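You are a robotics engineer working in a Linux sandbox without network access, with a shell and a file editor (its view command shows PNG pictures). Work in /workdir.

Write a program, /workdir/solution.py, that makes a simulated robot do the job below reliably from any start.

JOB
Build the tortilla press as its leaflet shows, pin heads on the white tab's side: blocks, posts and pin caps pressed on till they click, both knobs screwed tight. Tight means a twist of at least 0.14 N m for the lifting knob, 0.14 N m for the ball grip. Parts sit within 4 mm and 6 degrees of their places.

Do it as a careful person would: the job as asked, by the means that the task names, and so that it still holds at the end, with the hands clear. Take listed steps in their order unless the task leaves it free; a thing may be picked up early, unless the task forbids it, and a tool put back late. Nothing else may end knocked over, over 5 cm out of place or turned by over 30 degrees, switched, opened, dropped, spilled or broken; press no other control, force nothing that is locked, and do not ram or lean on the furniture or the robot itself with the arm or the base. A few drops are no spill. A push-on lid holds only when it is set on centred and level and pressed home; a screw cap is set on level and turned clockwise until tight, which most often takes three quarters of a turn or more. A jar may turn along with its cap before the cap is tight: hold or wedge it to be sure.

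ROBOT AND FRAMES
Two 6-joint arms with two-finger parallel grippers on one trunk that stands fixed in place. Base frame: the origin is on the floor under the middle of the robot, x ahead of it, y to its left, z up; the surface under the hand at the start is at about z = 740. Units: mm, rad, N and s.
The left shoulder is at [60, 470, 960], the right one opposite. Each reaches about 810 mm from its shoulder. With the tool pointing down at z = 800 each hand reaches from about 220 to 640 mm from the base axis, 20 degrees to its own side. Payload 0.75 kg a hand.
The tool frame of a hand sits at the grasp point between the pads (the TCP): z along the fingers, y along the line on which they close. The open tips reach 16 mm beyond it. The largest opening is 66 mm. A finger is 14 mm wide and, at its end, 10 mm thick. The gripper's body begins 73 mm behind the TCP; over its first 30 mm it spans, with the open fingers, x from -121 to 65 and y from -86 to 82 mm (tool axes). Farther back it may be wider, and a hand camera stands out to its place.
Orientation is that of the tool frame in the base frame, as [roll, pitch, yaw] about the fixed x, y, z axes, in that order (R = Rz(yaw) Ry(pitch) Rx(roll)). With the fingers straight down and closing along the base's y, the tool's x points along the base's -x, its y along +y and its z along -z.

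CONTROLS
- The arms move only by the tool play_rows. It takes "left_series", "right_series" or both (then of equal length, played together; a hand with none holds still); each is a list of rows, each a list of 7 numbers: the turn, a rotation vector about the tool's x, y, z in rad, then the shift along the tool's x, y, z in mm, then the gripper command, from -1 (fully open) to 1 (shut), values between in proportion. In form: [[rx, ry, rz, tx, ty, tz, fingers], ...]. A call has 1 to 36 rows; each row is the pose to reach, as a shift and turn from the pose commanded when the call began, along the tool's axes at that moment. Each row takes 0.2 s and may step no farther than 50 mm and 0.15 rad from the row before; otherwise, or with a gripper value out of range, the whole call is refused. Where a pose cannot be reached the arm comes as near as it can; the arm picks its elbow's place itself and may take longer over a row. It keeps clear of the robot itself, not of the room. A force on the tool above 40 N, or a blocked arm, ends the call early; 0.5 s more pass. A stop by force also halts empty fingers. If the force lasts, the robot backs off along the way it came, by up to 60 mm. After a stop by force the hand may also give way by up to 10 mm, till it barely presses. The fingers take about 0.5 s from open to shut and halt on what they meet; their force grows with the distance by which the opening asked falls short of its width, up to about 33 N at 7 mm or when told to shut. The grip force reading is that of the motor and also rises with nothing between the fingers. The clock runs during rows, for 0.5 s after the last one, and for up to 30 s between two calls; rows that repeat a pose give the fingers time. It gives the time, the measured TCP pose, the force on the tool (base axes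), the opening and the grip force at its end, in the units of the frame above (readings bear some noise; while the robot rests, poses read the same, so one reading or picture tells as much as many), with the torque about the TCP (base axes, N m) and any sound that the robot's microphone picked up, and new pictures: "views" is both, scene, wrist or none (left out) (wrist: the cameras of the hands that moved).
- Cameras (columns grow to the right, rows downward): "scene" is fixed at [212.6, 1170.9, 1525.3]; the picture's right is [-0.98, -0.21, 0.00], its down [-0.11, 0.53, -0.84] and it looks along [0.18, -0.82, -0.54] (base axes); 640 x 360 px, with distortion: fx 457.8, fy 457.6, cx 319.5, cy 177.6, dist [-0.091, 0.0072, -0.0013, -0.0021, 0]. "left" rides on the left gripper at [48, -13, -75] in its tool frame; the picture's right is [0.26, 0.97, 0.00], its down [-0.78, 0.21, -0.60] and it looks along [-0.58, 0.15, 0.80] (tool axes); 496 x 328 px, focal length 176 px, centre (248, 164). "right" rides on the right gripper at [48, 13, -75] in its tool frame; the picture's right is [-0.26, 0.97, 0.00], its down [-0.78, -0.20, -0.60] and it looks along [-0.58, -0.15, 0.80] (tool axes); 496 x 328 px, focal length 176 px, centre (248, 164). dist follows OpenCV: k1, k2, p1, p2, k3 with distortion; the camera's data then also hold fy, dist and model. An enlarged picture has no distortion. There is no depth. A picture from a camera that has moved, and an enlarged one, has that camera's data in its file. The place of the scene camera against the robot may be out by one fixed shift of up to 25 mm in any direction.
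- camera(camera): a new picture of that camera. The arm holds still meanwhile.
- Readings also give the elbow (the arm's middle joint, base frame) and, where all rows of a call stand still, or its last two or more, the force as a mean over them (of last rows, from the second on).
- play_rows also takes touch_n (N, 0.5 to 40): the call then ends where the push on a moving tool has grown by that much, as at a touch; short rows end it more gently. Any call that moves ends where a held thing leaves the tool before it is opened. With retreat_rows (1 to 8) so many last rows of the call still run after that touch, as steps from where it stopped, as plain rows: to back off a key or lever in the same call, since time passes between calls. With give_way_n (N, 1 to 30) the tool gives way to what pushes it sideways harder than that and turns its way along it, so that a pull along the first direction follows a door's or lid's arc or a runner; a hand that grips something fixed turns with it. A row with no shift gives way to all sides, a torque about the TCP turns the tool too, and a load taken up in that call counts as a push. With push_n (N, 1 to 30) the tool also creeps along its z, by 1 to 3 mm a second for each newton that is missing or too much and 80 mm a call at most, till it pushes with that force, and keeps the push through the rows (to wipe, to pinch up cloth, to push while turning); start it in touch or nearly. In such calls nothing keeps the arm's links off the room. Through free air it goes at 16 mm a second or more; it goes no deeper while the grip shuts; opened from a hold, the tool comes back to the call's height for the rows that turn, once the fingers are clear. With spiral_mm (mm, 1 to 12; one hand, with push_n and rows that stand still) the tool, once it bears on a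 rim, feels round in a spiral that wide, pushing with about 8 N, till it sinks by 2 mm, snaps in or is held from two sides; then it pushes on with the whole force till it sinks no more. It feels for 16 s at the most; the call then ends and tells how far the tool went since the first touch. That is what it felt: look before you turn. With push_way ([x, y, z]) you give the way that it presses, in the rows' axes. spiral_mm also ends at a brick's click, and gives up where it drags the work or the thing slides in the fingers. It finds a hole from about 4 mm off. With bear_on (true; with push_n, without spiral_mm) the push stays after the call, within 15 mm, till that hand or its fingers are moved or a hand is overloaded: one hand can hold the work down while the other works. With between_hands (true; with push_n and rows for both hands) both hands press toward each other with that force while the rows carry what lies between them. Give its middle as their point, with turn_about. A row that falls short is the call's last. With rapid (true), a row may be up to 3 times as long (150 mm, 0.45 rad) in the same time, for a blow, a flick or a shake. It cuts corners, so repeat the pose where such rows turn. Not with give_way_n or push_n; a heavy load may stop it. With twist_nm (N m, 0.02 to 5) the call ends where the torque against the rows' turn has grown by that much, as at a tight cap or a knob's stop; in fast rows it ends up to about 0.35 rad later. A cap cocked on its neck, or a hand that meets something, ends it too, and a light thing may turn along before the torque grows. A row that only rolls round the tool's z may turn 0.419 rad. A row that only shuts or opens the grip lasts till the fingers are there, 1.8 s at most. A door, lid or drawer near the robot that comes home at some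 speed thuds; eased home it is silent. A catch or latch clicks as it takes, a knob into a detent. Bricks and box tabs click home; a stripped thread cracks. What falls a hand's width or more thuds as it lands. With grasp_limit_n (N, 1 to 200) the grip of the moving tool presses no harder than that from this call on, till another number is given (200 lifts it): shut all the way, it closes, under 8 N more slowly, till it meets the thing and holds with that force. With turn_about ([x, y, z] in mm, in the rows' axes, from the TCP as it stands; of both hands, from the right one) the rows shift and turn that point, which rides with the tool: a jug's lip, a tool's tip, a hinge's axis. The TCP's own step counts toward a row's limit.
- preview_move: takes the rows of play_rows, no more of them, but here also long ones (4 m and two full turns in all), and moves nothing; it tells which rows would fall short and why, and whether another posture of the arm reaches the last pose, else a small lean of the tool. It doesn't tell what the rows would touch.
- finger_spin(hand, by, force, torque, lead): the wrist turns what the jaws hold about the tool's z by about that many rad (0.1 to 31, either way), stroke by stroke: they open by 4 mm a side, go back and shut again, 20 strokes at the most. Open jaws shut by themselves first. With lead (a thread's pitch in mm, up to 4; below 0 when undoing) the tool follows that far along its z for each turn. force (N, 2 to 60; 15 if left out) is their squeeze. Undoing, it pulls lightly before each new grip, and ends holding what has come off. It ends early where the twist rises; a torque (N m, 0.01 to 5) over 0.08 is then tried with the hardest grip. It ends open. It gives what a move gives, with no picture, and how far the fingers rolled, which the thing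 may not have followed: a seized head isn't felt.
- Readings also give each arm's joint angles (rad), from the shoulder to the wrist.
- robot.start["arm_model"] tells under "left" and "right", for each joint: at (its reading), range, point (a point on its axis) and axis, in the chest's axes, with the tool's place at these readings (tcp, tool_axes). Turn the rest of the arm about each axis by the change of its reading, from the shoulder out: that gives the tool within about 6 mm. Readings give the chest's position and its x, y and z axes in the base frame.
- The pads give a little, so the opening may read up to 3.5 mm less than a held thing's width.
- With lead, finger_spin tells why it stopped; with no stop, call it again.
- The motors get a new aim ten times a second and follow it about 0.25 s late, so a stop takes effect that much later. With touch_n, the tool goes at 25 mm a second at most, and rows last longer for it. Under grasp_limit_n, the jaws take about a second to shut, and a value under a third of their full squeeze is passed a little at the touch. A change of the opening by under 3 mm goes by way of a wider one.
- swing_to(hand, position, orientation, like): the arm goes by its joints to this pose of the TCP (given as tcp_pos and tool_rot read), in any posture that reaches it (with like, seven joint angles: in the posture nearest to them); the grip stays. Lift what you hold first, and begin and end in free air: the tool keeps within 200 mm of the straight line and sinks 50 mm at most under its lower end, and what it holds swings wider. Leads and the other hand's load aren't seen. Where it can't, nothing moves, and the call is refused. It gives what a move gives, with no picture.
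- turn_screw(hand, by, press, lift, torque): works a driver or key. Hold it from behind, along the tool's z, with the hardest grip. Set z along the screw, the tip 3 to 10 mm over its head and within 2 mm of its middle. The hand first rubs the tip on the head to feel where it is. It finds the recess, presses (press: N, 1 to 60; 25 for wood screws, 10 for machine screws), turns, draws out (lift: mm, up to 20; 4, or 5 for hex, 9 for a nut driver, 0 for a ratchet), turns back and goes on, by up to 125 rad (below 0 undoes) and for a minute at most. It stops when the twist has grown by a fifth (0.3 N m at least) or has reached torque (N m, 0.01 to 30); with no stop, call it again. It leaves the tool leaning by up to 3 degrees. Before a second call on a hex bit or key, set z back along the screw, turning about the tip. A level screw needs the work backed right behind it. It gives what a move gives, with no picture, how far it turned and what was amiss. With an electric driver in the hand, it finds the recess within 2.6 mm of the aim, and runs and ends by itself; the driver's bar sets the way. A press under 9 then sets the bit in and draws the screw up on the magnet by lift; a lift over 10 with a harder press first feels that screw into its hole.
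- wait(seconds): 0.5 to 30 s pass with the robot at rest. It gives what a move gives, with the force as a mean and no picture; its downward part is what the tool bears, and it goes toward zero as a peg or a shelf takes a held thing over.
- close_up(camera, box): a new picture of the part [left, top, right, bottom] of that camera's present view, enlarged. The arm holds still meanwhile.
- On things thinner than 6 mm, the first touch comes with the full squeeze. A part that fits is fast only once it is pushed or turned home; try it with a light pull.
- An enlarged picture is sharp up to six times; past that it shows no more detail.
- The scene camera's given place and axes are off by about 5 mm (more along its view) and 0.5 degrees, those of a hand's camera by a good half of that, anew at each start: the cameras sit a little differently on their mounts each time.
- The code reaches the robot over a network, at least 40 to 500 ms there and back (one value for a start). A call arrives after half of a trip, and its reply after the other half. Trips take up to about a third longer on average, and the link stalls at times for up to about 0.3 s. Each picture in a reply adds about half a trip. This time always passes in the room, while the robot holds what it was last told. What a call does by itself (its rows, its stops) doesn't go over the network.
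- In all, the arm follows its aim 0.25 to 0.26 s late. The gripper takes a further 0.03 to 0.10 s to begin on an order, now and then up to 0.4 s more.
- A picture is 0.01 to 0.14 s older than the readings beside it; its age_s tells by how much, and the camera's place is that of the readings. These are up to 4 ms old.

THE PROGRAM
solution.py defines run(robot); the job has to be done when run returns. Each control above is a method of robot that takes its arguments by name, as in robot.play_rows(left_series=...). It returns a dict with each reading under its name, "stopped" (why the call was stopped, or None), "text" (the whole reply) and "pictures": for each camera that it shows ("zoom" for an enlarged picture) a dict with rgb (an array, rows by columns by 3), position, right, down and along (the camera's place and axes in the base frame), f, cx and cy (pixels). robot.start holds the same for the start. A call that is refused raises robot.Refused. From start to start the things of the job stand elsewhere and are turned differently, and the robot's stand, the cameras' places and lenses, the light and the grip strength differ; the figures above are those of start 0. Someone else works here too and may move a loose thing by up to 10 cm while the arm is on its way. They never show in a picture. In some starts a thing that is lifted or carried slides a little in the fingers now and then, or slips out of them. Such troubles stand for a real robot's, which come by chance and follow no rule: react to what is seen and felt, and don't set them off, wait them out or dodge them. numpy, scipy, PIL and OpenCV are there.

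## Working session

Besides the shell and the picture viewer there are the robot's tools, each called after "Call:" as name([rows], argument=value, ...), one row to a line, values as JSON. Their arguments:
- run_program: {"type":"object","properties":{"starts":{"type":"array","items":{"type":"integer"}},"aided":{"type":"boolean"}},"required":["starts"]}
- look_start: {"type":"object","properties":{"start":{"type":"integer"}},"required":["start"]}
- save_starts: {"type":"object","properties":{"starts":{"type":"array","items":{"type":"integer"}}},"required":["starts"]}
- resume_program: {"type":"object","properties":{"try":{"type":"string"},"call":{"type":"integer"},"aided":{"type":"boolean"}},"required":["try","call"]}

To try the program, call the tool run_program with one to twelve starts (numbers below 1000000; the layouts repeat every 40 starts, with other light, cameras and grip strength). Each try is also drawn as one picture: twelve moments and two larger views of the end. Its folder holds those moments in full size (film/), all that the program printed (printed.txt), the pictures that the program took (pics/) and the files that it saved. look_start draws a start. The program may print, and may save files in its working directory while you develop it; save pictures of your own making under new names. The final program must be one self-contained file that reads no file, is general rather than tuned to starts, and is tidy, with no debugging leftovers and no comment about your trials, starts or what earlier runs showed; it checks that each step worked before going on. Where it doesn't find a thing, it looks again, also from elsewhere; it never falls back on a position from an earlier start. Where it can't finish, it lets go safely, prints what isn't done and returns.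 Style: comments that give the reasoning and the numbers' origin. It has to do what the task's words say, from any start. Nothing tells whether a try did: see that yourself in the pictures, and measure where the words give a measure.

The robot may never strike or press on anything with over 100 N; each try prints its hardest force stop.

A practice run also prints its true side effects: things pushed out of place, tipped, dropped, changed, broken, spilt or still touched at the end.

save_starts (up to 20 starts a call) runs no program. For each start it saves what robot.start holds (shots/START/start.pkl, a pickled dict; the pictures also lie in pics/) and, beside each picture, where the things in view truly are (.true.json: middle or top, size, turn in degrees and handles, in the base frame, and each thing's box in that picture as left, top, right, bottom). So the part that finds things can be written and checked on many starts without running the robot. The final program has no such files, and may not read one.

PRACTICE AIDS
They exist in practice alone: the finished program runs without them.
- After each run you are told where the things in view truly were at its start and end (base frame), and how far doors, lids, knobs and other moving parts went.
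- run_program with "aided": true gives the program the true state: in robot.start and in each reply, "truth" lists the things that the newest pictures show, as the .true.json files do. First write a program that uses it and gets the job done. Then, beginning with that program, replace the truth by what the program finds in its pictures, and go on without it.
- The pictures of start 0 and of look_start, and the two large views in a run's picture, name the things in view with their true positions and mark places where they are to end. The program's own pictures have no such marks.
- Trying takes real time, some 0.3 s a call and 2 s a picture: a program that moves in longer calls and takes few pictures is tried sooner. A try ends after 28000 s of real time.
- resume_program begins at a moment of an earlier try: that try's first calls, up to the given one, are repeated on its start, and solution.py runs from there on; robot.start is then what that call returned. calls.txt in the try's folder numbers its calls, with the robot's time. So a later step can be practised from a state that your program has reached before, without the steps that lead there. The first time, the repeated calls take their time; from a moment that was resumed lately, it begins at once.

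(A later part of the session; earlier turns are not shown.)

```bash
cd /workdir; cat src/e_arm.py src/f_world.py
```

```text
# ----------------------------------------------------------------------------------------------
# The arms
# ----------------------------------------------------------------------------------------------
# Lengths from the robot's arm model: shoulder to elbow, elbow to wrist, wrist to TCP.
UPPER_ARM, FOREARM, WRIST = np.array([59.55, 0.0, 300.0]), 300.0, 199.8
JOINTS = [0, 1, 3, 4, 5, 6]          # the readings' third angle is always 0
# Measured in free motion: how far each joint gives way (rad for each N m).
GIVE = np.array([14, 8, 7, 17, 17, 65]) / 1000
OPEN = 66.0
# The robot's own stand reaches this far ahead and this high (probed with preview_move, plus 12 mm).
STAND = (180.0, 858.0)
HAND_CORNERS = np.vstack([piece.corners for piece in HAND_BODY])


class Trouble(Exception):
    """A step didn't work out; it may be tried again. lost is a thing that has to be looked for."""

    def __init__(self, what, lost=None):
        super().__init__(what)
        self.lost = lost


def about_y(angle):
    c, s = np.cos(angle), np.sin(angle)
    return np.array([[c, 0, s], [0, 1, 0], [-s, 0, c]])


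def about_z(angle):
    c, s = np.cos(angle), np.sin(angle)
    return np.array([[c, -s, 0], [s, c, 0], [0, 0, 1]])


class Posture:
    def __init__(self, arm, q):
        waist = about_z(-arm.sign * q[0])
        self.upper = waist @ about_y(q[1])
        self.fore = waist @ about_y(q[1] + q[2])
        rolled = self.fore @ about_z(-arm.sign * q[3])
        R = rolled @ about_y(q[4]) @ about_z(-arm.sign * q[5])
        self.elbow = arm.shoulder + self.upper @ UPPER_ARM
        self.wrist = self.elbow + FOREARM * self.fore[:, 2]
        self.tool = frame(R, self.wrist + WRIST * R[:, 2])
        self.axes = np.array([-arm.sign * Z, waist[:, 1], waist[:, 1], -arm.sign * self.fore[:, 2],
                              rolled[:, 1], -arm.sign * R[:, 2]])
        self.pivots = np.array([arm.shoulder] * 2 + [self.elbow] + [self.wrist] * 3)

    def rates(self, point):
        """The shift of a point on the hand, and the hand's turn, for a turn of each joint."""
        return np.vstack([np.cross(self.axes, point - self.pivots).T, self.axes.T])

    def torques(self, point, force, torque=(0, 0, 0)):
        return self.rates(point).T @ np.r_[np.asarray(force) / 1000, torque]

    def sag(self):
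        """How far each command must lie from its joint to bear the arm's weight (fitted to the
        readings in many postures)."""
        links = np.array([self.upper[:, 2], self.fore[:, 2], self.tool[:3, 2]])
        weights = [[0, 0, 0], [15.5, 12, 3.8], [0, 9.5, 2.4], [0, 0, 7], [0, 0, 6], [0, 0, 0]]
        return np.sum(self.axes @ np.cross(links, Z).T * weights, 1) / 1000

    def friction(self):
        """How far each joint trails its command as it moves; the shoulder does so more under load."""
        return np.array([3, 7.7 + 340 * abs(self.sag()[1]), 7.5, 3, 3.5, 3]) / 1000


class Arm:
    """Joint angles here are always those that the motors read; poses are the true ones, as far
    as the pictures have told the difference."""

    def __init__(self, link, belief, side, start):
        self.link, self.side, self.sign = link, side, 1 if side == "left" else -1
        self.shoulder = np.round(start["chest position"]) + (60, 470 * self.sign, 0)
        self.q, self.opening = None, OPEN
        # The part in the fingers, the same if the arm bears it, and how and how wide it is held.
        self.held = self.load = self.hold = self.width = None
        self.zero = Offset(belief, np.zeros(6), np.diag(np.array([1, 1, 1, 2.5, 2.5, 2.5]) * DEG) ** 2)
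        self.flex = Offset(belief, [0, -0.42, -0.44, 0, 0, 0], np.diag([0, 0.25, 0.27, 0.6, 0.5, 0]) ** 2)
        self.drift = Offset(belief, np.zeros(6), spread_of(0.8, 0.25))
        self.read(start)
        self.lens = Picture(start["pictures"][side])
        self.tint = table_tint(self.lens.rgb)
        self.read_mount = inv(Posture(self, self.q).tool) @ self.lens.read
        self.mount = Offset(belief, self.read_mount, spread_of(2.5, 0.3))
        self.command, self.ways, self.trims = self.felt_command, np.ones(6, int), np.zeros((2, 6))

    # Where the arm is
    def angles(self, tool):
        """The joint angles that give a pose (or each of an array of them), with the elbow up and the
        wrist bent down. Out of reach, the elbow's angle says so by being straight."""
        x, y, z = np.moveaxis(tool[..., :3, 3] - WRIST * tool[..., :3, 2] - self.shoulder, -1, 0)
        upper, out = np.linalg.norm(UPPER_ARM), np.hypot(x, y)
        bend = np.arccos(np.clip((out ** 2 + z ** 2 - upper ** 2 - FOREARM ** 2) / (2 * upper * FOREARM), -1, 1))
        lean = np.arctan2(out, z) - np.arctan2(FOREARM * np.sin(bend), upper + FOREARM * np.cos(bend))
        crank, heading = np.arctan2(UPPER_ARM[0], UPPER_ARM[2]), np.arctan2(y, x)
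        c, s, cos, sin = np.cos(heading), np.sin(heading), np.cos(lean + bend), np.sin(lean + bend)
        fore = np.stack([c * cos, s * cos, -sin, -s, c, 0 * c, c * sin, s * sin, cos], -1)
        R = fore.reshape(x.shape + (3, 3)) @ tool[..., :3, :3]
        return np.stack([-self.sign * heading, lean - crank, bend + crank,
                         -self.sign * np.arctan2(R[..., 1, 2], R[..., 0, 2]), np.arccos(np.clip(R[..., 2, 2], -1, 1)),
                         -self.sign * np.arctan2(R[..., 2, 1], -R[..., 2, 0])], -1)

    def sag(self, q, force=(0, 0, 0)):
        """As Posture.sag, with the load's weight and a force that the TCP exerts."""
        posture, weight = Posture(self, q), WEIGHTS.get(self.load.kind, 0) if self.load else 0
        return posture.sag() + GIVE * posture.torques(posture.tool[:3, 3], force + weight * Z)

    def true_posture(self, q):
        return Posture(self, q + self.zero.value + self.flex.value * self.sag(q))

    def pose_at(self, q):
        return nudged(self.true_posture(q).tool, self.drift.value)

    def solve(self, tool):
        q = self.angles(tool @ inv(nudged(np.eye(4), self.drift.value))) - self.zero.value
        return q - self.flex.value * self.sag(q)

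    def effort(self, tool):
        """How awkward a pose is: 0 is easy, infinite is out of reach. Near a straight elbow or wrist
        the joints must go far for a small step of the hand, and friction spoils the aim."""
        _, _, elbow, twist, bend, roll = np.moveaxis(self.angles(tool) - self.zero.value, -1, 0)
        room = np.stack([elbow - 0.42, 1.9 - abs(twist), bend - 0.2, 2.1 - bend, 2.95 - abs(roll)], -1)
        cost = np.clip(1 - room / [0.55, 1.0, 0.4, 0.2, 0.3], 0, 1) ** 2 @ [3, 1, 1, 1, 1]
        x, z = (tool[..., k, :3] @ HAND_CORNERS.T + tool[..., k, 3:] for k in (0, 2))
        free = (tool[..., 0, 3] > 205) & ((x > STAND[0]) | (z > STAND[1])).all(-1)
        return np.where(free & (room.min(-1) > 0), cost, np.inf)[()]

    @property
    def pose(self):
        return self.pose_at(self.q)

    @property
    def eye(self):
        return self.pose @ self.mount.value

    def known(self):
        posture = self.true_posture(self.q)
        rates = np.kron(np.eye(2), posture.tool[:3, :3].T) @ posture.rates(posture.tool[:3, 3])
        return self.pose, rates @ self.zero.rates + rates * self.sag(self.q) @ self.flex.rates + self.drift.rates

    def known_eye(self):
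        return self.mount.upon(*self.known())

    def read(self, reply):
        def value(name):
            return reply[f"{self.side}_{name}"]

        roll, pitch, yaw = value("tool_rot")
        tool = frame(rot(yaw * Z) @ rot(pitch * Y) @ rot(roll * X), value("tcp_pos"))
        self.arrive(self.angles(tool))
        self.gap = value("finger_gap")
        self.force = np.array(reply.get(f"{self.side}_mean force", value("wrist_force")), float)
        self.twist = -float(np.dot(value("torque"), tool[:3, 2]))
        # The forces are reckoned from the motors, so they tell how far off the command lies.
        posture = Posture(self, self.q)
        self.strain = GIVE * posture.torques(posture.wrist, self.force, value("torque"))
        self.felt_command = Posture(self, self.q + posture.sag() - self.strain).tool

    def arrive(self, q):
        """The error that the joints' zeros and flex don't explain changes over about 150 mm."""
        if self.q is not None:
            way = difference(Posture(self, self.q).tool, Posture(self, q).tool)
            keep = np.exp(-(np.linalg.norm(way[:3]) + 150 * np.linalg.norm(way[3:])) / 150)
            self.drift.value *= keep
            self.drift.loosen((1 - keep ** 2) * spread_of(0.8, 0.25), keep)
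        self.q = q

    # Moving
    def lead(self, q, force=(0, 0, 0)):
        """The joints' commands that bring them to these angles, with a force at the TCP. Each is
        led by its friction in the way that it is going, and by what has been learnt about that way."""
        return q + self.sag(q, force) + (2 * self.ways - 1) * Posture(self, q).friction() + self.trims[self.ways, range(6)]

    def commands(self, path):
        poses, before = [], self.q
        for q in path:
            self.ways, before = np.where(np.abs(q - before) > 0.0004, q > before, self.ways), q
            poses.append(Posture(self, self.lead(q)).tool)
        return poses

    def rows(self, poses):
        """The poses, with more put in wherever a step is longer than a row may be."""
        steps, before = [], self.command
        for pose in poses:
            way = own_difference(before, pose)
            limit = 0.41 if np.abs(way[:5]).max() < 1e-6 else 0.145
            count = int(max(np.linalg.norm(way[:3]) / 48, np.linalg.norm(way[3:]) / limit)) + 1
            steps += [between(before, pose, (k + 1) / count) for k in range(count)]
            before = pose
        return steps

    def series(self, poses):
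        ways = [own_difference(self.command, pose) for pose in poses]
        return [[*map(float, way[3:]), *map(float, way[:3]), float(1 - 2 * self.opening / OPEN)] for way in ways]

    def play(self, poses, **options):
        """Goes through commanded poses; tells whether it came to the last."""
        while poses:
            poses = self.rows(poses)
            now, poses = poses[:36], poses[36:]
            if not self.link.play({self: now}, **options):
                return False
        return True

    def follow(self, path, **options):
        return self.play(self.commands(path), **options)

    def line(self, goal, speed=150.0, ease=True, start=None):
        """Joint angles for a straight way to a pose, slow at its end; speed in mm a second."""
        start = self.pose if start is None else start
        way = difference(start, goal)
        length = max(np.linalg.norm(way[:3]), 200 * np.linalg.norm(way[3:]), 1e-6)
        left, step = [0.0], 1.5 if ease else speed / 5
        while left[-1] + step < length:
            left.append(left[-1] + step)
            step = min(2 * step, speed / 5)
        return [self.solve(between(goal, start, rest / length)) for rest in left[::-1]]

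    def miss(self, goal, point):
        """How far a point of the hand (in its own axes) is from where the goal has it, and the turn."""
        return difference(self.pose @ shift(*point), goal @ shift(*point))

    def close_in(self, goal, way, within, point=(0, 0, 0), tries=8):
        """Brings a point of the hand within so many mm of a goal, from which it will go on along a way.
        The joints stick and slip by 2 to 4 mrad, so small corrections fail. But a slow run-up
        from the same side ends in much the same place each time, and that can be trimmed."""
        q = self.solve(goal)
        back = self.solve(moved(goal, -3 * way)) - q
        self.ways = np.where(np.abs(back) > 0.0005, back < 0, self.ways)
        back -= (2 * self.ways - 1) * (2 * Posture(self, q).friction() + 0.009)
        for count in range(tries):
            aim = self.lead(q)
            if not self.play([Posture(self, aim + share * back).tool for share in (0.6, 1, 0.7, 0.4, 0.2, 0.1, 0, 0)]):
                return False
            self.learn(q, 0.35 if count else 0.7)
            miss = self.miss(goal, point)
            along = miss[:3] @ way
            if max(np.linalg.norm(miss[:3] - along * way), abs(along) / 2.5, 40 * np.linalg.norm(miss[3:])) < within:
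                break
        return True

    def learn(self, q, share):
        """The joints should have come to these angles. Most of the miss holds for either way."""
        step = share * np.clip(q - self.q, -0.02, 0.02)
        self.trims += 0.75 * step
        self.trims[self.ways, range(6)] += 0.25 * step

    def glide(self, goal, speed=60.0, **options):
        """Straight on to a pose. Joints that have hardly any way to go are left as they stick."""
        path = self.line(goal, speed)
        way = path[-1] - self.solve(frame(goal[:3, :3], self.pose[:3, 3]))
        way = np.where(np.abs(path[-1] - self.q) > 0.02, path[-1] - self.q, way)
        self.ways = np.where(np.abs(way) > 0.008, way > 0, self.ways)
        return self.play([Posture(self, self.lead(q)).tool for q in path + path[-1:]], **options)

    def leaning(self, goal, force, yielding=False):
        """Commands that lean on what holds the hand at a goal. They are worked out joint by joint,
        so that the force has no part that would shove the work sideways. A yielding hand only
        stands against the force: it is not helped over its own friction."""
        q = self.solve(goal)
        aim = q + self.sag(q, force) + self.trims.mean(0) if yielding else self.lead(q, force)
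        return [Posture(self, q).tool for q in np.linspace(self.angles(self.command), aim, 6)[[1, 2, 3, 4, 5, 5, 5]]]

    def set_fingers(self, opening, rows=2, **options):
        self.opening = float(np.clip(opening, 0, OPEN))
        self.play([self.command] * rows, **options)

    # Looking
    def shoot(self, points=None, margin=0.0, finest=0.2):
        """A picture of these points of the room with a margin round them, or of the whole view.
        It is not enlarged beyond finest mm to a pixel."""
        size = np.array([self.lens.width, self.lens.height], float)
        middle, share = size / 2, 1.0
        if points is not None:
            seen = apply(inv(self.eye), points)
            pixels, depth = self.lens.project(seen), np.maximum(seen[:, 2:], 30)
            room = 1.2 * margin * self.lens.f / depth
            low, high = np.clip((pixels - room).min(0), 0, size), np.clip((pixels + room).max(0), 0, size)
            share = np.clip(max(*(high - low) / size, finest * self.lens.f / np.median(depth)), 1 / 6, 1)
            middle = np.clip((low + high) / 2, share * size / 2, size - share * size / 2)
        corners = np.r_[middle - share * size / 2, middle + share * size / 2].clip(0, np.r_[size, size])
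        reply = self.link.call("close_up", camera=self.side, box=[float(v) for v in corners])
        picture = Picture(reply["pictures"]["zoom"], self.tint)
        self.arrive(self.angles(picture.read @ inv(self.read_mount)))
        return picture


class Link:
    """Calls the robot and hands the readings to both arms. It also keeps count of the sounds:
    a part snaps as it clicks home, and pops if it comes loose again."""

    def __init__(self, robot):
        self.robot, self.arms, self.reply, self.clicked, self.cracked = robot, [], robot.start, 0, False

    def call(self, control, **arguments):
        self.reply = getattr(self.robot, control)(**arguments)
        sounds = " ".join(line for line in self.reply["text"].splitlines() if line.startswith("heard"))
        self.clicked += sounds.count("snap") - sounds.count("pop")
        self.cracked |= "crack" in sounds
        if "clock" in self.reply:
            for arm in self.arms:
                arm.read(self.reply)
        return self.reply

    def play(self, moves, **options):
        """One call of rows, for one arm or both; tells whether they were all played."""
        series = {f"{arm.side}_series": arm.series(poses) for arm, poses in moves.items()}
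        stopped = self.call("play_rows", **series, **options)["stopped"]
        for arm, poses in moves.items():
            # After a stop the robot takes the measured pose for its command.
            arm.command = Posture(arm, arm.q).tool if stopped else poses[-1]
        for arm in self.arms:
            if arm.held and arm.gap < arm.width - 6:
                part = arm.held
                part.ride_on(None)
                arm.held = arm.load = None
                raise Trouble(f"the {part.kind} slipped out of the fingers", lost=part)
        return not stopped
# ----------------------------------------------------------------------------------------------
# The room: what is in the way, and what the cameras see of it
# ----------------------------------------------------------------------------------------------
FOREARM_SHAPE = Shape([box((-35, 35), (-35, 35), (-30, FOREARM))], margin=5)


def gap_between(shape, pose, others, enough):
    """The clearance between a shape and others, or enough."""
    points = apply(pose, shape.skin)
    low, high = points.min(0), points.max(0)
    for other, other_pose in others:
        middle = apply(other_pose, other.middle)
        if enough > 0 and np.linalg.norm(middle - middle.clip(low, high)) < other.reach + enough:
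            enough = other.distance(apply(inv(other_pose), points), enough)
            enough = shape.distance(apply(inv(pose) @ other_pose, other.skin), enough)
    return enough


def nearest(shape, pose, others, enough):
    """The same, with the table among the others."""
    return gap_between(shape, pose, others, min(enough, (shape.skin @ pose[2, :3]).min() + pose[2, 3] - TABLE))


class World:
    def __init__(self, robot):
        self.link, self.belief, self.things = Link(robot), Belief(), []
        self.arms = self.link.arms = [Arm(self.link, self.belief, side, robot.start) for side in ("left", "right")]

    def other(self, arm):
        return self.arms[arm is self.arms[0]]

    def all(self, kind):
        return [thing for thing in self.things if thing.kind == kind]

    def add(self, kind, pose, spread):
        self.things.append(Thing(self.belief, kind, pose, spread))
        return self.things[-1]

    # Moving about
    def obstacles(self, arm=None, skip=()):
        found = [(thing.shape, thing.pose) for thing in self.things if thing not in skip and not (arm and thing is arm.load)]
        if arm:
            other = self.other(arm)
            posture = other.true_posture(other.q)
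            found += [(hand(round(other.gap)), other.pose), (FOREARM_SHAPE, frame(posture.fore, posture.elbow))]
        return found

    def clearance(self, arm, tools, enough, skip=()):
        """How near the hand and its load come to anything in these poses, or enough."""
        obstacles = self.obstacles(arm, skip)
        for tool in tools:
            enough = nearest(hand(round(max(arm.gap, arm.opening))), tool, obstacles, enough)
            if arm.load:
                enough = nearest(arm.load.shape, tool @ arm.load.place.value, obstacles, enough)
        return enough

    def travel(self, arm, goal):
        """Up, across by the joints, and down; no higher than is needed to pass 20 mm clear of
        everything, so that a part that slips has no long fall."""
        def raised(pose, height):
            if height <= pose[2, 3]:
                return pose
            pose = moved(pose, (height - pose[2, 3]) * Z)
            for _ in range(12):
                if arm.angles(pose)[2] < 0.45:
                    pose = moved(pose, 8 * unit((arm.shoulder - pose[:3, 3]) * [1, 1, 0]))
            return pose

        start = arm.pose
        lowest = min(start[2, 3], goal[2, 3])
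        for height in np.arange(lowest, max(lowest + 1, TABLE + 300), 20):
            first, last = raised(start, height), raised(goal, height)
            a, b = arm.solve(first), arm.solve(last)
            coarse = [arm.pose_at(q) for q in np.linspace(a, b, 9)]
            steps = np.array([difference(*pair) for pair in zip(coarse, coarse[1:])]).reshape(8, 2, 3)
            count = int(8 * (np.linalg.norm(steps, axis=2) / [44, 0.135]).max()) + 1
            if self.clearance(arm, [arm.pose_at(q) for q in np.linspace(a, b, 2 * count + 1)], 20) >= 20:
                break
        path = [arm.q] + ([] if first is start else arm.line(first, 200, ease=False))
        path += list(np.linspace(a, b, count + 1)[1:])
        path += [] if last is goal else arm.line(goal, 200, ease=False, start=last)
        # Shorter steps at the end, so that the arm doesn't swing past the goal.
        return arm.follow(path[1:-1] + [path[-2] + share * (path[-1] - path[-2]) for share in (0.6, 0.9, 1.0)])

    def park(self, arm):
        goal = frame(DOWN, (330, 440 * arm.sign, TABLE + 270))
        if np.linalg.norm(arm.pose[:3, 3] - goal[:3, 3]) > 50:
            self.travel(arm, goal)

    # Seeing
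    def blockers(self, arm, thing):
        back = inv(arm.eye)
        others = self.obstacles(arm, [thing])
        if arm.load not in (None, thing):
            others.append((arm.load.shape, arm.load.pose))
        return [(fingers(round(arm.gap)), inv(arm.mount.value))] + [(shape, back @ pose) for shape, pose in others]

    def expect(self, arm, thing):
        """Where a thing should be in the camera's frame, the rates, and how sure that is."""
        guess, rates = relative(arm.known_eye(), thing.known())
        return guess, rates, self.belief.spread(rates) + spread_of(0.05, 0.02)

    def frame_up(self, arm, thing, near=None):
        """A picture of what can be seen of a thing, or of that much of it near a point."""
        guess, _, spread = self.expect(arm, thing)
        outline = Outline(arm.lens, thing.shape, guess, self.blockers(arm, thing), spacing=2)
        points = apply(thing.pose, outline.points if len(outline.points) > 3 else thing.shape.corners)
        if near is not None:
            distance = np.linalg.norm(points - near, axis=1)
            points = points[distance < max(80, np.percentile(distance, 50))]
        return arm.shoot(points, 4 + 2.5 * np.sqrt(np.trace(spread[:3, :3]) / 2))

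    def fit(self, arm, thing, pictures, least=0.6):
        """Finds a thing near where it is expected, and learns from it."""
        guess, rates, spread = self.expect(arm, thing)
        fit = Fit(pictures, thing.shape, guess, spread, self.blockers(arm, thing))
        found = fit.support >= least and fit.surprise < 5.5
        if found:
            self.belief.settle(rates, spread, own_difference(guess, fit.pose), fit.spread)
        return found

    def see(self, arm, thing, near=None):
        least = 0.3 if thing.kind in PIN_LENGTH else 0.35 if thing is arm.held and thing.kind == "knob" else 0.45 if thing is arm.held else 0.5
        return self.fit(arm, thing, [self.frame_up(arm, thing, near)], least)

    def find_fingers(self, arm):
        """The fingertips in the picture tell how the camera sits on the hand."""
        shape = fingers(round(arm.gap))
        picture = arm.shoot(apply(arm.pose, [(0, side * (arm.gap / 2 + 8), 8) for side in (1, -1)]), 12)
        guess, rates = relative(arm.known_eye(), arm.known())
        spread = self.belief.spread(rates) + spread_of(0.3, 0.1)
        fit = Fit([picture], shape, guess, spread)
        if fit.support > 0.6:
            self.belief.settle(rates, spread, own_difference(guess, fit.pose), fit.spread)
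        return fit.support > 0.6

    def viewpoints(self, arm, target, distance, leans=(0, 25), aims=(8, 24)):
        """Poses of the hand that show a point in the open part of its picture, with their effort.
        lean is the tool's angle from upright, aim the angle between the line of sight and the tool."""
        views = []
        for yaw, lean, aim in itertools.product(range(0, 360, 30), leans, aims):
            R = rot(yaw * DEG * Z) @ DOWN @ rot(-lean * DEG * Y)
            sight = unit([-np.sin(aim * DEG), -0.1 * np.sign(arm.mount.value[1, 3]), np.cos(aim * DEG)])
            tool = frame(R, target - R @ (arm.mount.value[:3, 3] + distance * sight))
            if np.isfinite(arm.effort(tool)):
                views.append((arm.effort(tool), tool))
        return sorted(views, key=lambda view: view[0])
```

```bash
cd /workdir; cat src/g_plan.py
```

```text
# ----------------------------------------------------------------------------------------------
# Ways to hold the parts, and the choice among them
# ----------------------------------------------------------------------------------------------
PINCH = 10.0     # the pads take a part about this far along the fingers from the TCP
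ROUND = ("knob", "ball", "cap", *PIN_LENGTH)
RELAY = 1.5      # what a stop on the way costs, in the measure of Arm.effort
EDGES = (250.0, -255.0)   # the table's near and right edges


class Grip:
    """The tool's pose in a part's frame. The fingers close along one of the part's axes. They come
    down along another, leaning by some degrees, till their lowest corner is level with a point."""

    def __init__(self, point, closing, up, lean, width, room=12.0, cost=0.0):
        R = np.array([np.cross(closing, -up), closing, -up]).T @ rot(-lean * DEG * Y)
        corner = (16 - PINCH) * np.cos(lean * DEG) + 7 * abs(np.sin(lean * DEG))
        self.pose = frame(R, point + corner * up - PINCH * R[:, 2])
        self.width, self.opening, self.cost = width, min(width + room, OPEN), cost
        self.up, self.square = up, self

    def slanted(self, degrees):
        """The same grip with the hand leaning sideways, for a part that is out of reach otherwise.
        The part tips as the pads shut, and ends in the square grip."""
        grip = copy.copy(self)
        along = unit(np.cross(self.pose[:3, 1], self.up))
        pinch = apply(self.pose, PINCH * Z)
        lift = self.opening / 2 * abs(np.sin(degrees * DEG)) - 1
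        grip.pose = shift(*(pinch + lift * self.up)) @ turn(degrees * DEG * along) @ shift(*-pinch) @ self.pose
        grip.cost = self.cost + 1.5
        return grip


def grips_of(kind):
    ways = {"block": [(8 * Z, Y, Z, 16), (8 * Z, X, Z, 40)],
            "post": [(32 * Z, Y, Z, 16), (48 * Z, Y, Z, 16, 12, 0.2), (32 * Z, X, Z, 40)],
            "disc": [((0, -89, 6.5), Y, Z, 15), ((0, -89, 5), X, Z, 22, 12, 1.0)],
            "plate": [((-4, 0, 23), Y, Z, 30)],
            "lever": [((30, 0, 4), Y, Z, 20), ((-10, 0, 4), Y, Z, 20, 12, 0.5), ((-50, 0, 4), Y, Z, 20, 12, 2.0)],
            "long pin": [((0, 6, -8), X, -Y, 17, 8)],
            "short pin": [((0, 6, -8), X, -Y, 17, 8)],
            "cap": [((0, 3, 11), X, -Y, 16, 8)],
            "knob": [(6 * Z, Y, Z, 24.5)],
            "ball": [(16 * Z, Y, Z, 30)]}[kind]
    sides = (1,) if kind in ("block", "post", "knob", "ball") else (1, -1)
    grips = [Grip(point, side * closing, up, lean, *more) for point, closing, up, *more in ways for side in sides
             for lean in (0, 12, 24, 34, 42, -12, -24, -34)]
    # The camera looks towards the tool's -x, where it should see the end that has to go in.
    ahead, cost = {"plate": (-X, 1.0), "lever": (X, 1.0), "long pin": (Z, 6.0), "short pin": (Z, 6.0)}.get(kind, (X, 0))
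    for grip in grips:
        grip.cost += cost * (grip.pose[:3, 0] @ ahead > 0)
    return grips


def prods_of(kind):
    """Poses of the shut fingers that bear on a pin's head, or on the top of a block or post."""
    if kind in PIN_LENGTH:
        point, up, out, face = np.array([0, 5, -HEAD]), -Y, -Z, np.vstack([ring(8, 16), ring(4, 8)]) - HEAD * Z
    else:
        point, up, out = SHAPES[kind].pieces[0].high[2] * Z, Z, Z
        face = point + np.array(list(itertools.product(np.linspace(-12, 12, 9), np.linspace(-7, 7, 5), [0])))
    backs, prods = np.arange(-8, 30, 0.5), []
    for yaw, lean in itertools.product(range(0, 360, 30), (0, 14, 28, 42, -14, -28)):
        prod = Grip(point, rot(yaw * DEG * up) @ X, up, lean, 0, 0)
        points = apply(inv(prod.pose), face - backs[:, None, None] * out)
        inside = np.any([(piece.distance(points) < 0).any(1) for piece in hand(0).pieces], 0)
        if inside.any() and backs[inside].max() < 14:
            prod.pose = moved(prod.pose, backs[inside].max() * out)
            prods.append(prod)
    return prods


GRIPS = {kind: grips_of(kind) for kind in SHAPES if kind not in ("base", "rest")}
PRODS = {kind: prods_of(kind) for kind in ("block", "post", *PIN_LENGTH)}


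def likenesses(kind, pose):
    """The poses in which a part looks the same. One that lies has the first with its x level."""
    if kind in ROUND and abs(pose[2, 2]) < 0.9:
        pose = pose @ turn(np.arctan2(pose[2, 0], -pose[2, 1]) * Z)
    count = 24 if kind in ROUND else 2 if kind in ("block", "post") else 1
    return pose @ np.array([turn(2 * np.pi * k / count * Z) for k in range(count)])


def on_table(kind):
    """How a part is best laid on the table."""
    if kind in PIN_LENGTH:
        return shift(z=TABLE + 8.5) @ turn(-4.5 / PIN_LENGTH[kind] * X) @ ACROSS
    return shift(z=TABLE + 8) @ ACROSS if kind == "cap" else shift(z=TABLE)


def awkward(arm, tools):
    """A leaning tool sees and presses less well, and a slanting grip rolls the part as it shuts."""
    cost = arm.effort(tools) + 2 * (1 + tools[..., 2, 2]) + 6 * tools[..., 2, 1] ** 2
    return np.where(tools[..., 2, 2] < -0.6, cost, np.inf)


class Hold:
    """One hand on a part that stands in some pose."""

    def __init__(self, cost=np.inf, arm=None, grip=None, pose=None):
        self.cost, self.arm, self.grip, self.pose = cost, arm, grip, pose


def cheapest(holds):
    return min(holds, key=lambda hold: hold.cost, default=Hold())


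class Planner:
    def __init__(self, world):
        self.world = world

    def hold(self, arm, part, grip, poses, opening, more=()):
        """Of some poses of a part, the one in which an arm holds it best by a grip."""
        obstacles = self.world.obstacles(skip=[part]) + list(more)
        costs, best = awkward(arm, poses @ grip.pose) + grip.cost / 2, Hold()
        for k in np.argsort(costs):
            if costs[k] >= best.cost:
                break
            tools = [moved(poses[k] @ grip.pose, lift * Z) for lift in (0, 25)]
            room = min(nearest(hand(round(opening)), tool, obstacles, 5) for tool in tools)
            cost = costs[k] + (5 - room) / 8
            if room > 0.8 and cost < best.cost:
                best = Hold(cost, arm, grip, poses[k])
        return best

    def prod(self, part, pose, arms, more=()):
        """The best way to push on a part with the shut fingers."""
        best = Hold()
        ways = [(awkward(arm, pose @ prod.pose), arm, prod) for arm in arms for prod in PRODS[part.kind]]
        for cost, arm, prod in sorted(ways, key=lambda way: way[0]):
            if cost < best.cost:
                best = cheapest([best, self.hold(arm, part, prod, pose[None], 0, more)])
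        if best.arm is None:
            raise Trouble(f"no hand can push the {part.kind}")
        return best

    def takes(self, part):
        poses, arms, grips = likenesses(part.kind, part.pose), self.world.arms, GRIPS[part.kind]
        takes = [self.hold(arm, part, grip, poses, grip.opening) for arm in arms for grip in grips]
        if cheapest(takes).cost > 1.5 and part.holder is None:
            takes += [self.hold(arm, part, grip.slanted(degrees), poses, grip.opening)
                      for arm in arms for grip in grips for degrees in (15, -15)]
        return takes

    def puts(self, part, goal):
        # What is to be screwed on must lie along the wrist's axis.
        goals, grips = likenesses(part.kind, goal), GRIPS[part.kind][:1 if part.kind in ("knob", "ball") else None]
        return [self.hold(arm, part, grip, goals, grip.width + 6) for arm in self.world.arms for grip in grips]

    def plan(self, part, puts):
        """How to take a part up and how to put it down. Where no hand does well at both its place
        and the goal, it is put down on the way, where the other hand or another grip gets it."""
        takes = self.takes(part)
        pairs = [(take.cost + 2 * put.cost, take, put) for take in takes for put in puts
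                 if take.arm and take.arm is put.arm and take.grip.square is put.grip]
        cost, take, put = min(pairs, key=lambda pair: pair[0], default=(np.inf, None, None))
        takes, puts = (sorted([hold for hold in holds if hold.arm], key=lambda hold: hold.cost)[:8] for holds in (takes, puts))
        if takes and puts and cost > takes[0].cost + 2 * puts[0].cost + RELAY:
            relay = self.relay(part, takes, puts)
            if relay[0] + RELAY < cost:
                return *relay[1:], False
        if np.isinf(cost):
            raise Trouble(f"no hand can take the {part.kind} to its place")
        return take, put, True

    def free_spots(self, part):
        """Poses on the table with room all round the part."""
        obstacles = self.world.obstacles(skip=[part])
        lying = on_table(part.kind)
        lying = moved(lying, -apply(lying, part.shape.middle) * [1, 1, 0])
        edge = part.shape.reach + 15
        turns = [turn(yaw * DEG * Z) @ lying for yaw in range(0, 1 if part.kind in ("knob", "ball") else 360, 20)]
        spots = []
        for x, y in itertools.product(np.arange(EDGES[0] + edge, 620, 22), np.arange(EDGES[1] + edge, 480, 22)):
            point = np.array([[x, y, TABLE + 4]])
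            if all(shape.distance(apply(inv(pose), point), 200) > min(edge, 35) + 8 for shape, pose in obstacles):
                spots += [shift(x, y) @ pose for pose in turns]
        return np.array(spots)

    def relay(self, part, takes, puts):
        spots = self.free_spots(part)
        alike = inv(spots[0]) @ likenesses(part.kind, spots[0])
        alike = alike[[0, 1, -1]] if abs(spots[0][2, 2]) < 0.5 else alike
        there, on = ([weight * hold.cost + awkward(hold.arm, spots[:, None] @ (alike @ hold.grip.square.pose)).min(1)
                      for hold in holds]
                     for weight, holds in ((1, takes), (2, puts)))
        costs, best = np.min(there, 0) + np.min(on, 0), (np.inf, None, None)
        obstacles = self.world.obstacles(skip=[part])
        for k in np.argsort(costs)[:200]:
            if costs[k] >= best[0] - 0.2:
                break
            if nearest(part.shape, moved(spots[k], 12 * Z), obstacles, 10) < 10:
                continue
            take, put = takes[np.argmin(np.array(there)[:, k])], puts[np.argmin(np.array(on)[:, k])]
            down, up = (self.hold(hold.arm, part, hold.grip.square, spots[k] @ alike, hold.grip.opening)
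                        for hold in (take, put))
            cost = take.cost + down.cost + up.cost + 2 * put.cost
            if cost < best[0]:
                best = (cost, take, down)
        return best

    def slide(self, base, plate, cappings):
        """Where the press has to stand for both hands to work on its pins, and for one to screw
        the ball on; and the hold on the plate's pad that takes it there. None if it stands well."""
        world, start = self.world, base.pose
        steps = np.array([(0, 0, 0), *itertools.product(range(-120, 61, 20), range(-280, 41, 20), range(-90, 91, 15))])
        poses = np.array([moved(start @ turn(yaw * DEG * Z), (x, y, 0)) for x, y, yaw in steps])
        balls = likenesses("ball", LEVER_SEAT @ shift(*LEVER_STUD))[::3] @ GRIPS["ball"][0].pose
        costs = sum(capping.costs(poses).min((1, 2)) for capping in cappings)
        costs += 2 * np.min([awkward(arm, poses[:, None] @ balls).min(1) for arm in world.arms], 0)
        stay = costs[0]
        takes = sorted([take for take in self.takes(plate) if take.arm], key=lambda take: take.cost)[:10]
        holding = np.array([take.cost + awkward(take.arm, poses @ plate.place.value @ take.grip.pose) for take in takes])
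        # A turn strains the blocks more than a shift does.
        costs += RELAY + holding.min(0, initial=np.inf) / 2 + np.hypot(*steps.T[:2]) / 250 + np.abs(steps[:, 2]) / 60
        loose = [thing for thing in world.things if thing.root is not base]
        obstacles = [(thing.shape, thing.pose) for thing in loose]
        board = Shape([box((-115, 115), (-75, 75), (0, DECK)), box((-12, 12), (-97, -75), (15, 40))])
        best = (stay, None)
        for k in np.argsort(costs)[:600]:
            if costs[k] >= best[0]:
                break
            take, way = takes[np.argmin(holding[:, k])], [between(start, poses[k], share) for share in np.linspace(0, 1, 9)]
            room = [gap_between(board, pose, obstacles, 12) for pose in way]
            corners = np.array([apply(pose, board.pieces[0].corners)[:, 0] for pose in way])
            if (min(room) < min(12, room[0] - 1) or corners.min() < EDGES[0] - 5 or corners.max() > 610
                    or np.isinf(take.arm.effort(np.array(way) @ plate.place.value @ take.grip.pose)).any()):
                continue
            base.place.value = poses[k]
            cost = costs[k] + sum(cheapest(self.takes(part)).cost for part in loose if part.kind == "cap") / 2
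            base.place.value = start
            if cost < best[0]:
                best = (cost, (take, poses[k]))
        if np.isinf(best[0]):
            raise Trouble("there is no room to slide the press to where both hands reach it")
        return best[1]


class Capping:
    """A pin slides freely in its holes, so one hand has to back its head while the other presses
    the cap on. These are the pairs of poses, on the press, in which the two hands keep clear of
    the press and of each other."""

    def __init__(self, world, base, pin):
        self.arms, self.pin, self.seat = world.arms, pin, CAP_SEATS[pin.kind]
        press = [(thing.shape, inv(base.pose) @ thing.pose) for thing in world.things
                 if thing.root is base and thing is not pin]

        def clear(tool, opening, room):
            return gap_between(hand(opening), tool, press, room) >= room and apply(tool, HAND_CORNERS)[:, 2].min() > 5

        self.holds = [(grip, seat) for seat in likenesses("cap", self.seat)[[0, 1, -1]] for grip in GRIPS["cap"]
                      if clear(seat @ grip.pose, 22, 2)]
        stops = [PIN_SEATS[pin.kind] @ prod.pose for prod in PRODS[pin.kind]]
        self.stops = np.array([tool for tool in stops if clear(tool, 0, 3)])
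        self.apart = np.array([[gap_between(hand(0), stop, [(hand(22), seat @ grip.pose)], 9) >= 9 for stop in self.stops]
                               for grip, seat in self.holds])

    def costs(self, poses):
        """For poses of the press: the cost by pose, arm that holds the cap, and hold."""
        costs = np.full((len(poses), 2, len(self.holds)), np.inf)
        for side, arm in enumerate(self.arms):
            backing = np.array([awkward(self.arms[1 - side], poses @ stop) for stop in self.stops])
            for k, (grip, seat) in enumerate(self.holds):
                costs[:, side, k] = 2 * awkward(arm, poses @ seat @ grip.pose) + backing[self.apart[k]].min(0, initial=np.inf)
        return costs

    def puts(self, pose):
        costs = self.costs(pose[None])[0]
        return [Hold(costs[side, k] / 2, arm, grip, pose @ seat) for side, arm in enumerate(self.arms)
                for k, (grip, seat) in enumerate(self.holds) if np.isfinite(costs[side, k])]
```

```bash
cd /workdir; cat src/h_skills.py
```

```text
# ----------------------------------------------------------------------------------------------
# Handling the parts
# ----------------------------------------------------------------------------------------------
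class Fitting:
    """A held part on its way into a seat on a host. It meets the host lead_in mm before it is home,
    with its nose (a point of its own). inward is the way in, in the seat's axes."""

    def __init__(self, arm, host, seat, lead_in, nose=(0, 0, 0), inward=-Z):
        self.arm, self.part, self.host, self.seat = arm, arm.held, host, seat
        self.lead_in, self.own_nose, self.inward, self.aside = lead_in, np.array(nose, float), inward, np.zeros(2)

    @property
    def way(self):
        return (self.host.pose @ self.seat)[:3, :3] @ self.inward

    @property
    def nose(self):
        return apply(self.part.place.value, self.own_nose)

    def tool(self, short):
        return self.host.pose @ self.seat @ shift(*(np.r_[self.aside, 0] - short * self.inward)) @ inv(self.part.place.value)

    def miss(self):
        return apply(inv(self.host.pose @ self.seat) @ self.part.pose, self.own_nose) - self.own_nose

    def short(self):
        return -self.miss() @ self.inward


class Hands:
    def __init__(self, world):
        self.world, self.planner = world, Planner(world)

    def go(self, arm, goal, alone=True):
        if alone:
            self.world.park(self.world.other(arm))
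        if not self.world.travel(arm, goal):
            raise Trouble("the arm was stopped on its way")

    def rise(self, arm, height=50):
        arm.glide(moved(arm.pose, height * Z))

    # Taking and leaving
    def grasp(self, part, take):
        """Shuts the fingers on a part where it stands."""
        world, arm, grip = self.world, take.arm, take.grip
        hold = inv(part.pose) @ take.pose @ grip.pose
        arm.opening = grip.opening
        self.go(arm, moved(part.pose @ hold, 55 * Z))
        if part.holder:
            self.see_work(arm, part.root)
        if not world.see(arm, part):
            raise Trouble(f"the {part.kind} is not where it was", lost=part)
        # The fingertips wait above all that they might brush while the hand is lined up.
        narrow, obstacles = hand(round(max(grip.width - 12, 0))), world.obstacles()
        clear = next((lift for lift in range(15, 55, 4)
                      if gap_between(narrow, moved(part.pose @ hold, lift * Z), obstacles, 5) >= 5), 55)
        arm.close_in(moved(part.pose @ hold, clear * Z), -Z, 3.0)
        if not world.see(arm, part):
            raise Trouble(f"the {part.kind} is not where it was", lost=part)
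        arm.close_in(moved(part.pose @ hold, clear * Z), -Z, 1.2)
        arm.glide(part.pose @ hold)
        arm.set_fingers(0)
        if not -4.5 < arm.gap - grip.width < 2:
            raise Trouble(f"the fingers missed the {part.kind}", lost=part)
        part.ride_on(arm)
        arm.held, arm.hold, arm.width = part, hold @ inv(grip.pose) @ grip.square.pose, arm.gap
        if grip is not grip.square:
            part.place.reset(inv(arm.hold), carried(spread_of(2, 2), inv(arm.hold @ shift(z=PINCH))))
        # The pads centre the part and square it to their faces.
        at_pads = arm.hold @ shift(z=PINCH)
        part.place.loosen(carried(spread_of([0.7, 3, 0.5], [5, 2, 8]), inv(at_pads)))
        pose, rates = part.place.value @ at_pads, carry(at_pads) @ part.place.rates
        world.belief.observe(rates[[1, 3, 5]], own_difference(pose, shift(z=PINCH))[[1, 3, 5]], [0.3, 0.8 * DEG, 0.8 * DEG])

    def pick(self, part, take):
        self.grasp(part, take)
        take.arm.load = part
        self.rise(take.arm, 30)
        self.see_load(take.arm)

    def see_load(self, arm):
        """Parts slide along the pads and swing between them."""
        part = arm.held
        for shifts, degrees in ((0.5, 1.5), (4, 10)):
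            part.place.loosen(carried(spread_of([shifts, 0.1, shifts], [0.2, degrees, 0.2]), inv(arm.hold @ shift(z=PINCH))))
            if self.world.see(arm, part):
                return
        raise Trouble(f"the {part.kind} can't be seen in the fingers")

    def let_go(self, arm, holder=None, room=8):
        arm.held.ride_on(holder)
        arm.held = arm.load = None
        arm.set_fingers(arm.gap + room)

    def fetch(self, part, host, puts):
        """Gets a part into a hand that can do one of these puts. Gives the hand, and the seat on
        the host as the part is turned."""
        seats = [inv(host.pose) @ put.pose if put.arm else None for put in puts]
        for _ in range(4):
            take, put, direct = self.planner.plan(part, puts)
            alike = inv(take.pose) @ part.pose
            self.pick(part, take)
            if direct:
                return take.arm, seats[puts.index(put)] @ alike
            self.set_down(take.arm, put.pose @ alike)
        raise Trouble(f"the {part.kind} didn't get to the right hand")

    def set_down(self, arm, goal):
        part = arm.load

        def tool(above):
            return moved(goal, above * Z) @ inv(part.place.value)

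        self.go(arm, tool(25))
        self.see_load(arm)
        arm.close_in(tool(8), -Z, 3.0)
        arm.glide(tool(-1), 25)
        self.let_go(arm, room=12)
        self.rise(arm, 55)
        part.loosen([1.5, 1.5, 1], [1, 1, 3])
        self.world.see(arm, part)

    # Fitting
    def see_work(self, arm, host, touched=False):
        """The press slides under 3 N, so after a touch it may stand anywhere near its old place."""
        if touched and host.holder:
            host.loosen([0.7, 0.7, 0], [0, 0, 0.5])
        for shifts, degrees in ((1.5, 0.7) if touched else (0, 0), (5, 2.5), (12, 6)):
            host.root.loosen([shifts, shifts, 0], [0, 0, degrees])
            if self.world.see(arm, host):
                return
        raise Trouble(f"the {host.kind} is not where it was", lost=host.root)

    def look_at(self, fitting, touched=False):
        self.see_work(fitting.arm, fitting.host, touched)
        self.see_load(fitting.arm)

    def line_up(self, fitting, above=25):
        """Carries the load to the mouth of its seat, looking at both on the way."""
        self.go(fitting.arm, moved(fitting.tool(fitting.lead_in + 8), above * Z))
        self.look_at(fitting)
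        fitting.arm.close_in(fitting.tool(fitting.lead_in + 8), fitting.way, 2.5)
        self.look_at(fitting)

    def enter(self, fitting, depth, play=(1.2, 1.2)):
        """Tries the mouth till the load goes some mm in. It fits within play mm to either side of
        a place that is known to about 1 mm. Each miss makes the places round it less likely."""
        arm, start = fitting.arm, fitting.aside
        places = np.array(list(itertools.product(np.arange(-3.5, 3.6, 0.5), repeat=2)))

        def fits(place):
            return np.exp(-0.5 * (((places - place) / play) ** 2).sum(1))

        def inside():
            return fitting.short() < fitting.lead_in - depth / 2

        odds = 1 / (1 + (places ** 2).sum(1) / 3) ** 2.5
        for _ in range(12):
            fitting.aside = start + max(places, key=lambda place: odds @ fits(place))
            arm.close_in(fitting.tool(fitting.lead_in + 3), fitting.way, 0.9, fitting.nose, tries=4)
            for more in (0, 1):
                arm.glide(fitting.tool(fitting.lead_in - depth - more), 20)
                if inside():
                    break
            tried = fitting.miss()[:2] - start
            self.see_work(arm, fitting.host, touched=True)
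            # A pin is best seen while its tip is free.
            if fitting.part.kind not in PIN_LENGTH:
                self.see_load(arm)
            if inside():
                fitting.aside = (fitting.aside + start + tried) / 2
                return
            odds *= 1 - 0.85 * fits(tried)
            arm.glide(fitting.tool(fitting.lead_in + 5))
            self.look_at(fitting)
        raise Trouble(f"the {fitting.part.kind} doesn't go in")

    def true_up(self, fitting, within=0.9):
        """Slides a part that lies in its seat to the middle of its play."""
        fitting.aside = np.zeros(2)
        for _ in range(5):
            fitting.arm.glide(fitting.tool(-0.5), 20)
            self.look_at(fitting, touched=True)
            if np.abs(fitting.miss()[:2]).max() < within:
                return
            fitting.aside = np.clip(fitting.aside - 0.6 * fitting.miss()[:2], -2.5, 2.5)

    def leave(self, fitting, room=8):
        """Lets go of a part in its seat, and looks at it from above. Tells how far off it is."""
        self.let_go(fitting.arm, fitting.host, room)
        self.rise(fitting.arm)
        fitting.part.loosen(1, 1.5)
        self.see_work(fitting.arm, fitting.host, touched=True)
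        if not self.world.see(fitting.arm, fitting.part):
            raise Trouble(f"the {fitting.part.kind} can't be seen in its place", lost=fitting.part)

    def reach(self, prod, host, way, alone=True):
        """Brings the shut fingers to 5 mm before the place where a prod bears on a part of the
        host. Gives the poses of the tool for so many mm past that touch."""
        arm, tool = prod.arm, inv(host.pose) @ prod.pose @ prod.grip.pose

        def past(distance):
            return host.pose @ moved(tool, distance * way)

        arm.opening = 0.0
        self.go(arm, moved(past(-12), 30 * Z), alone)
        self.see_work(arm, host)
        arm.close_in(past(-12), host.pose[:3, :3] @ way, 3.0)
        self.see_work(arm, host)
        arm.close_in(past(-5), host.pose[:3, :3] @ way, 1.5)
        return past

    def screw(self, arm):
        """Turns what the fingers hold clockwise till it is tight, stroke by stroke."""
        part, start, middle = arm.held, arm.pose, arm.command
        opening, obstacles = arm.gap + 9, self.world.obstacles(skip=[part])

        def free(angle):
            return (abs(arm.q[5] - arm.sign * angle) < 2.9
                    and nearest(hand(round(opening)), moved(start @ turn(angle * Z), -2 * Z), obstacles, 2.5) >= 2.5)

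        first, last = (way * 0.1 * len(list(itertools.takewhile(free, way * 0.1 * np.arange(1, 21)))) for way in (-1, 1))
        if last - first < 0.6:
            raise Trouble(f"there is no room to turn the {part.kind}")

        def roll(start, end, step, **options):
            angles = np.linspace(start, end, int(abs(end - start) / step) + 2)
            return arm.play([middle @ turn(angle * Z) for angle in angles[1:]], **options)

        def regrip(angle, squeeze):
            arm.set_fingers(opening, rows=3, grasp_limit_n=200)
            roll(angle, first, 0.4)
            arm.set_fingers(0, rows=5, grasp_limit_n=squeeze)

        # Running down, the grip is light, so that it slips before the thread can come to harm.
        angle, turned = 0.0, 0.0
        self.let_go(arm, part.root, 9)
        while turned < 45:
            regrip(angle, 10)
            roll(first, last, 0.28, twist_nm=0.1)
            angle = own_difference(middle, Posture(arm, arm.q).tool)[5]
            turned += angle - first
            if arm.twist > 0.12 or angle < last - 0.15:
                regrip(angle, 200)
                angle = first
                while angle < last and arm.twist < TWIST:
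                    angle += 0.02 if arm.twist > 0.1 else 0.06
                    arm.play([middle @ turn(angle * Z)] * 2)
                if arm.twist >= TWIST:
                    return
        raise Trouble(f"the {part.kind} doesn't get tight")


# 0.14 N m is asked for. The reading includes up to 0.06 N m of the wrist's friction.
TWIST = 0.27
```

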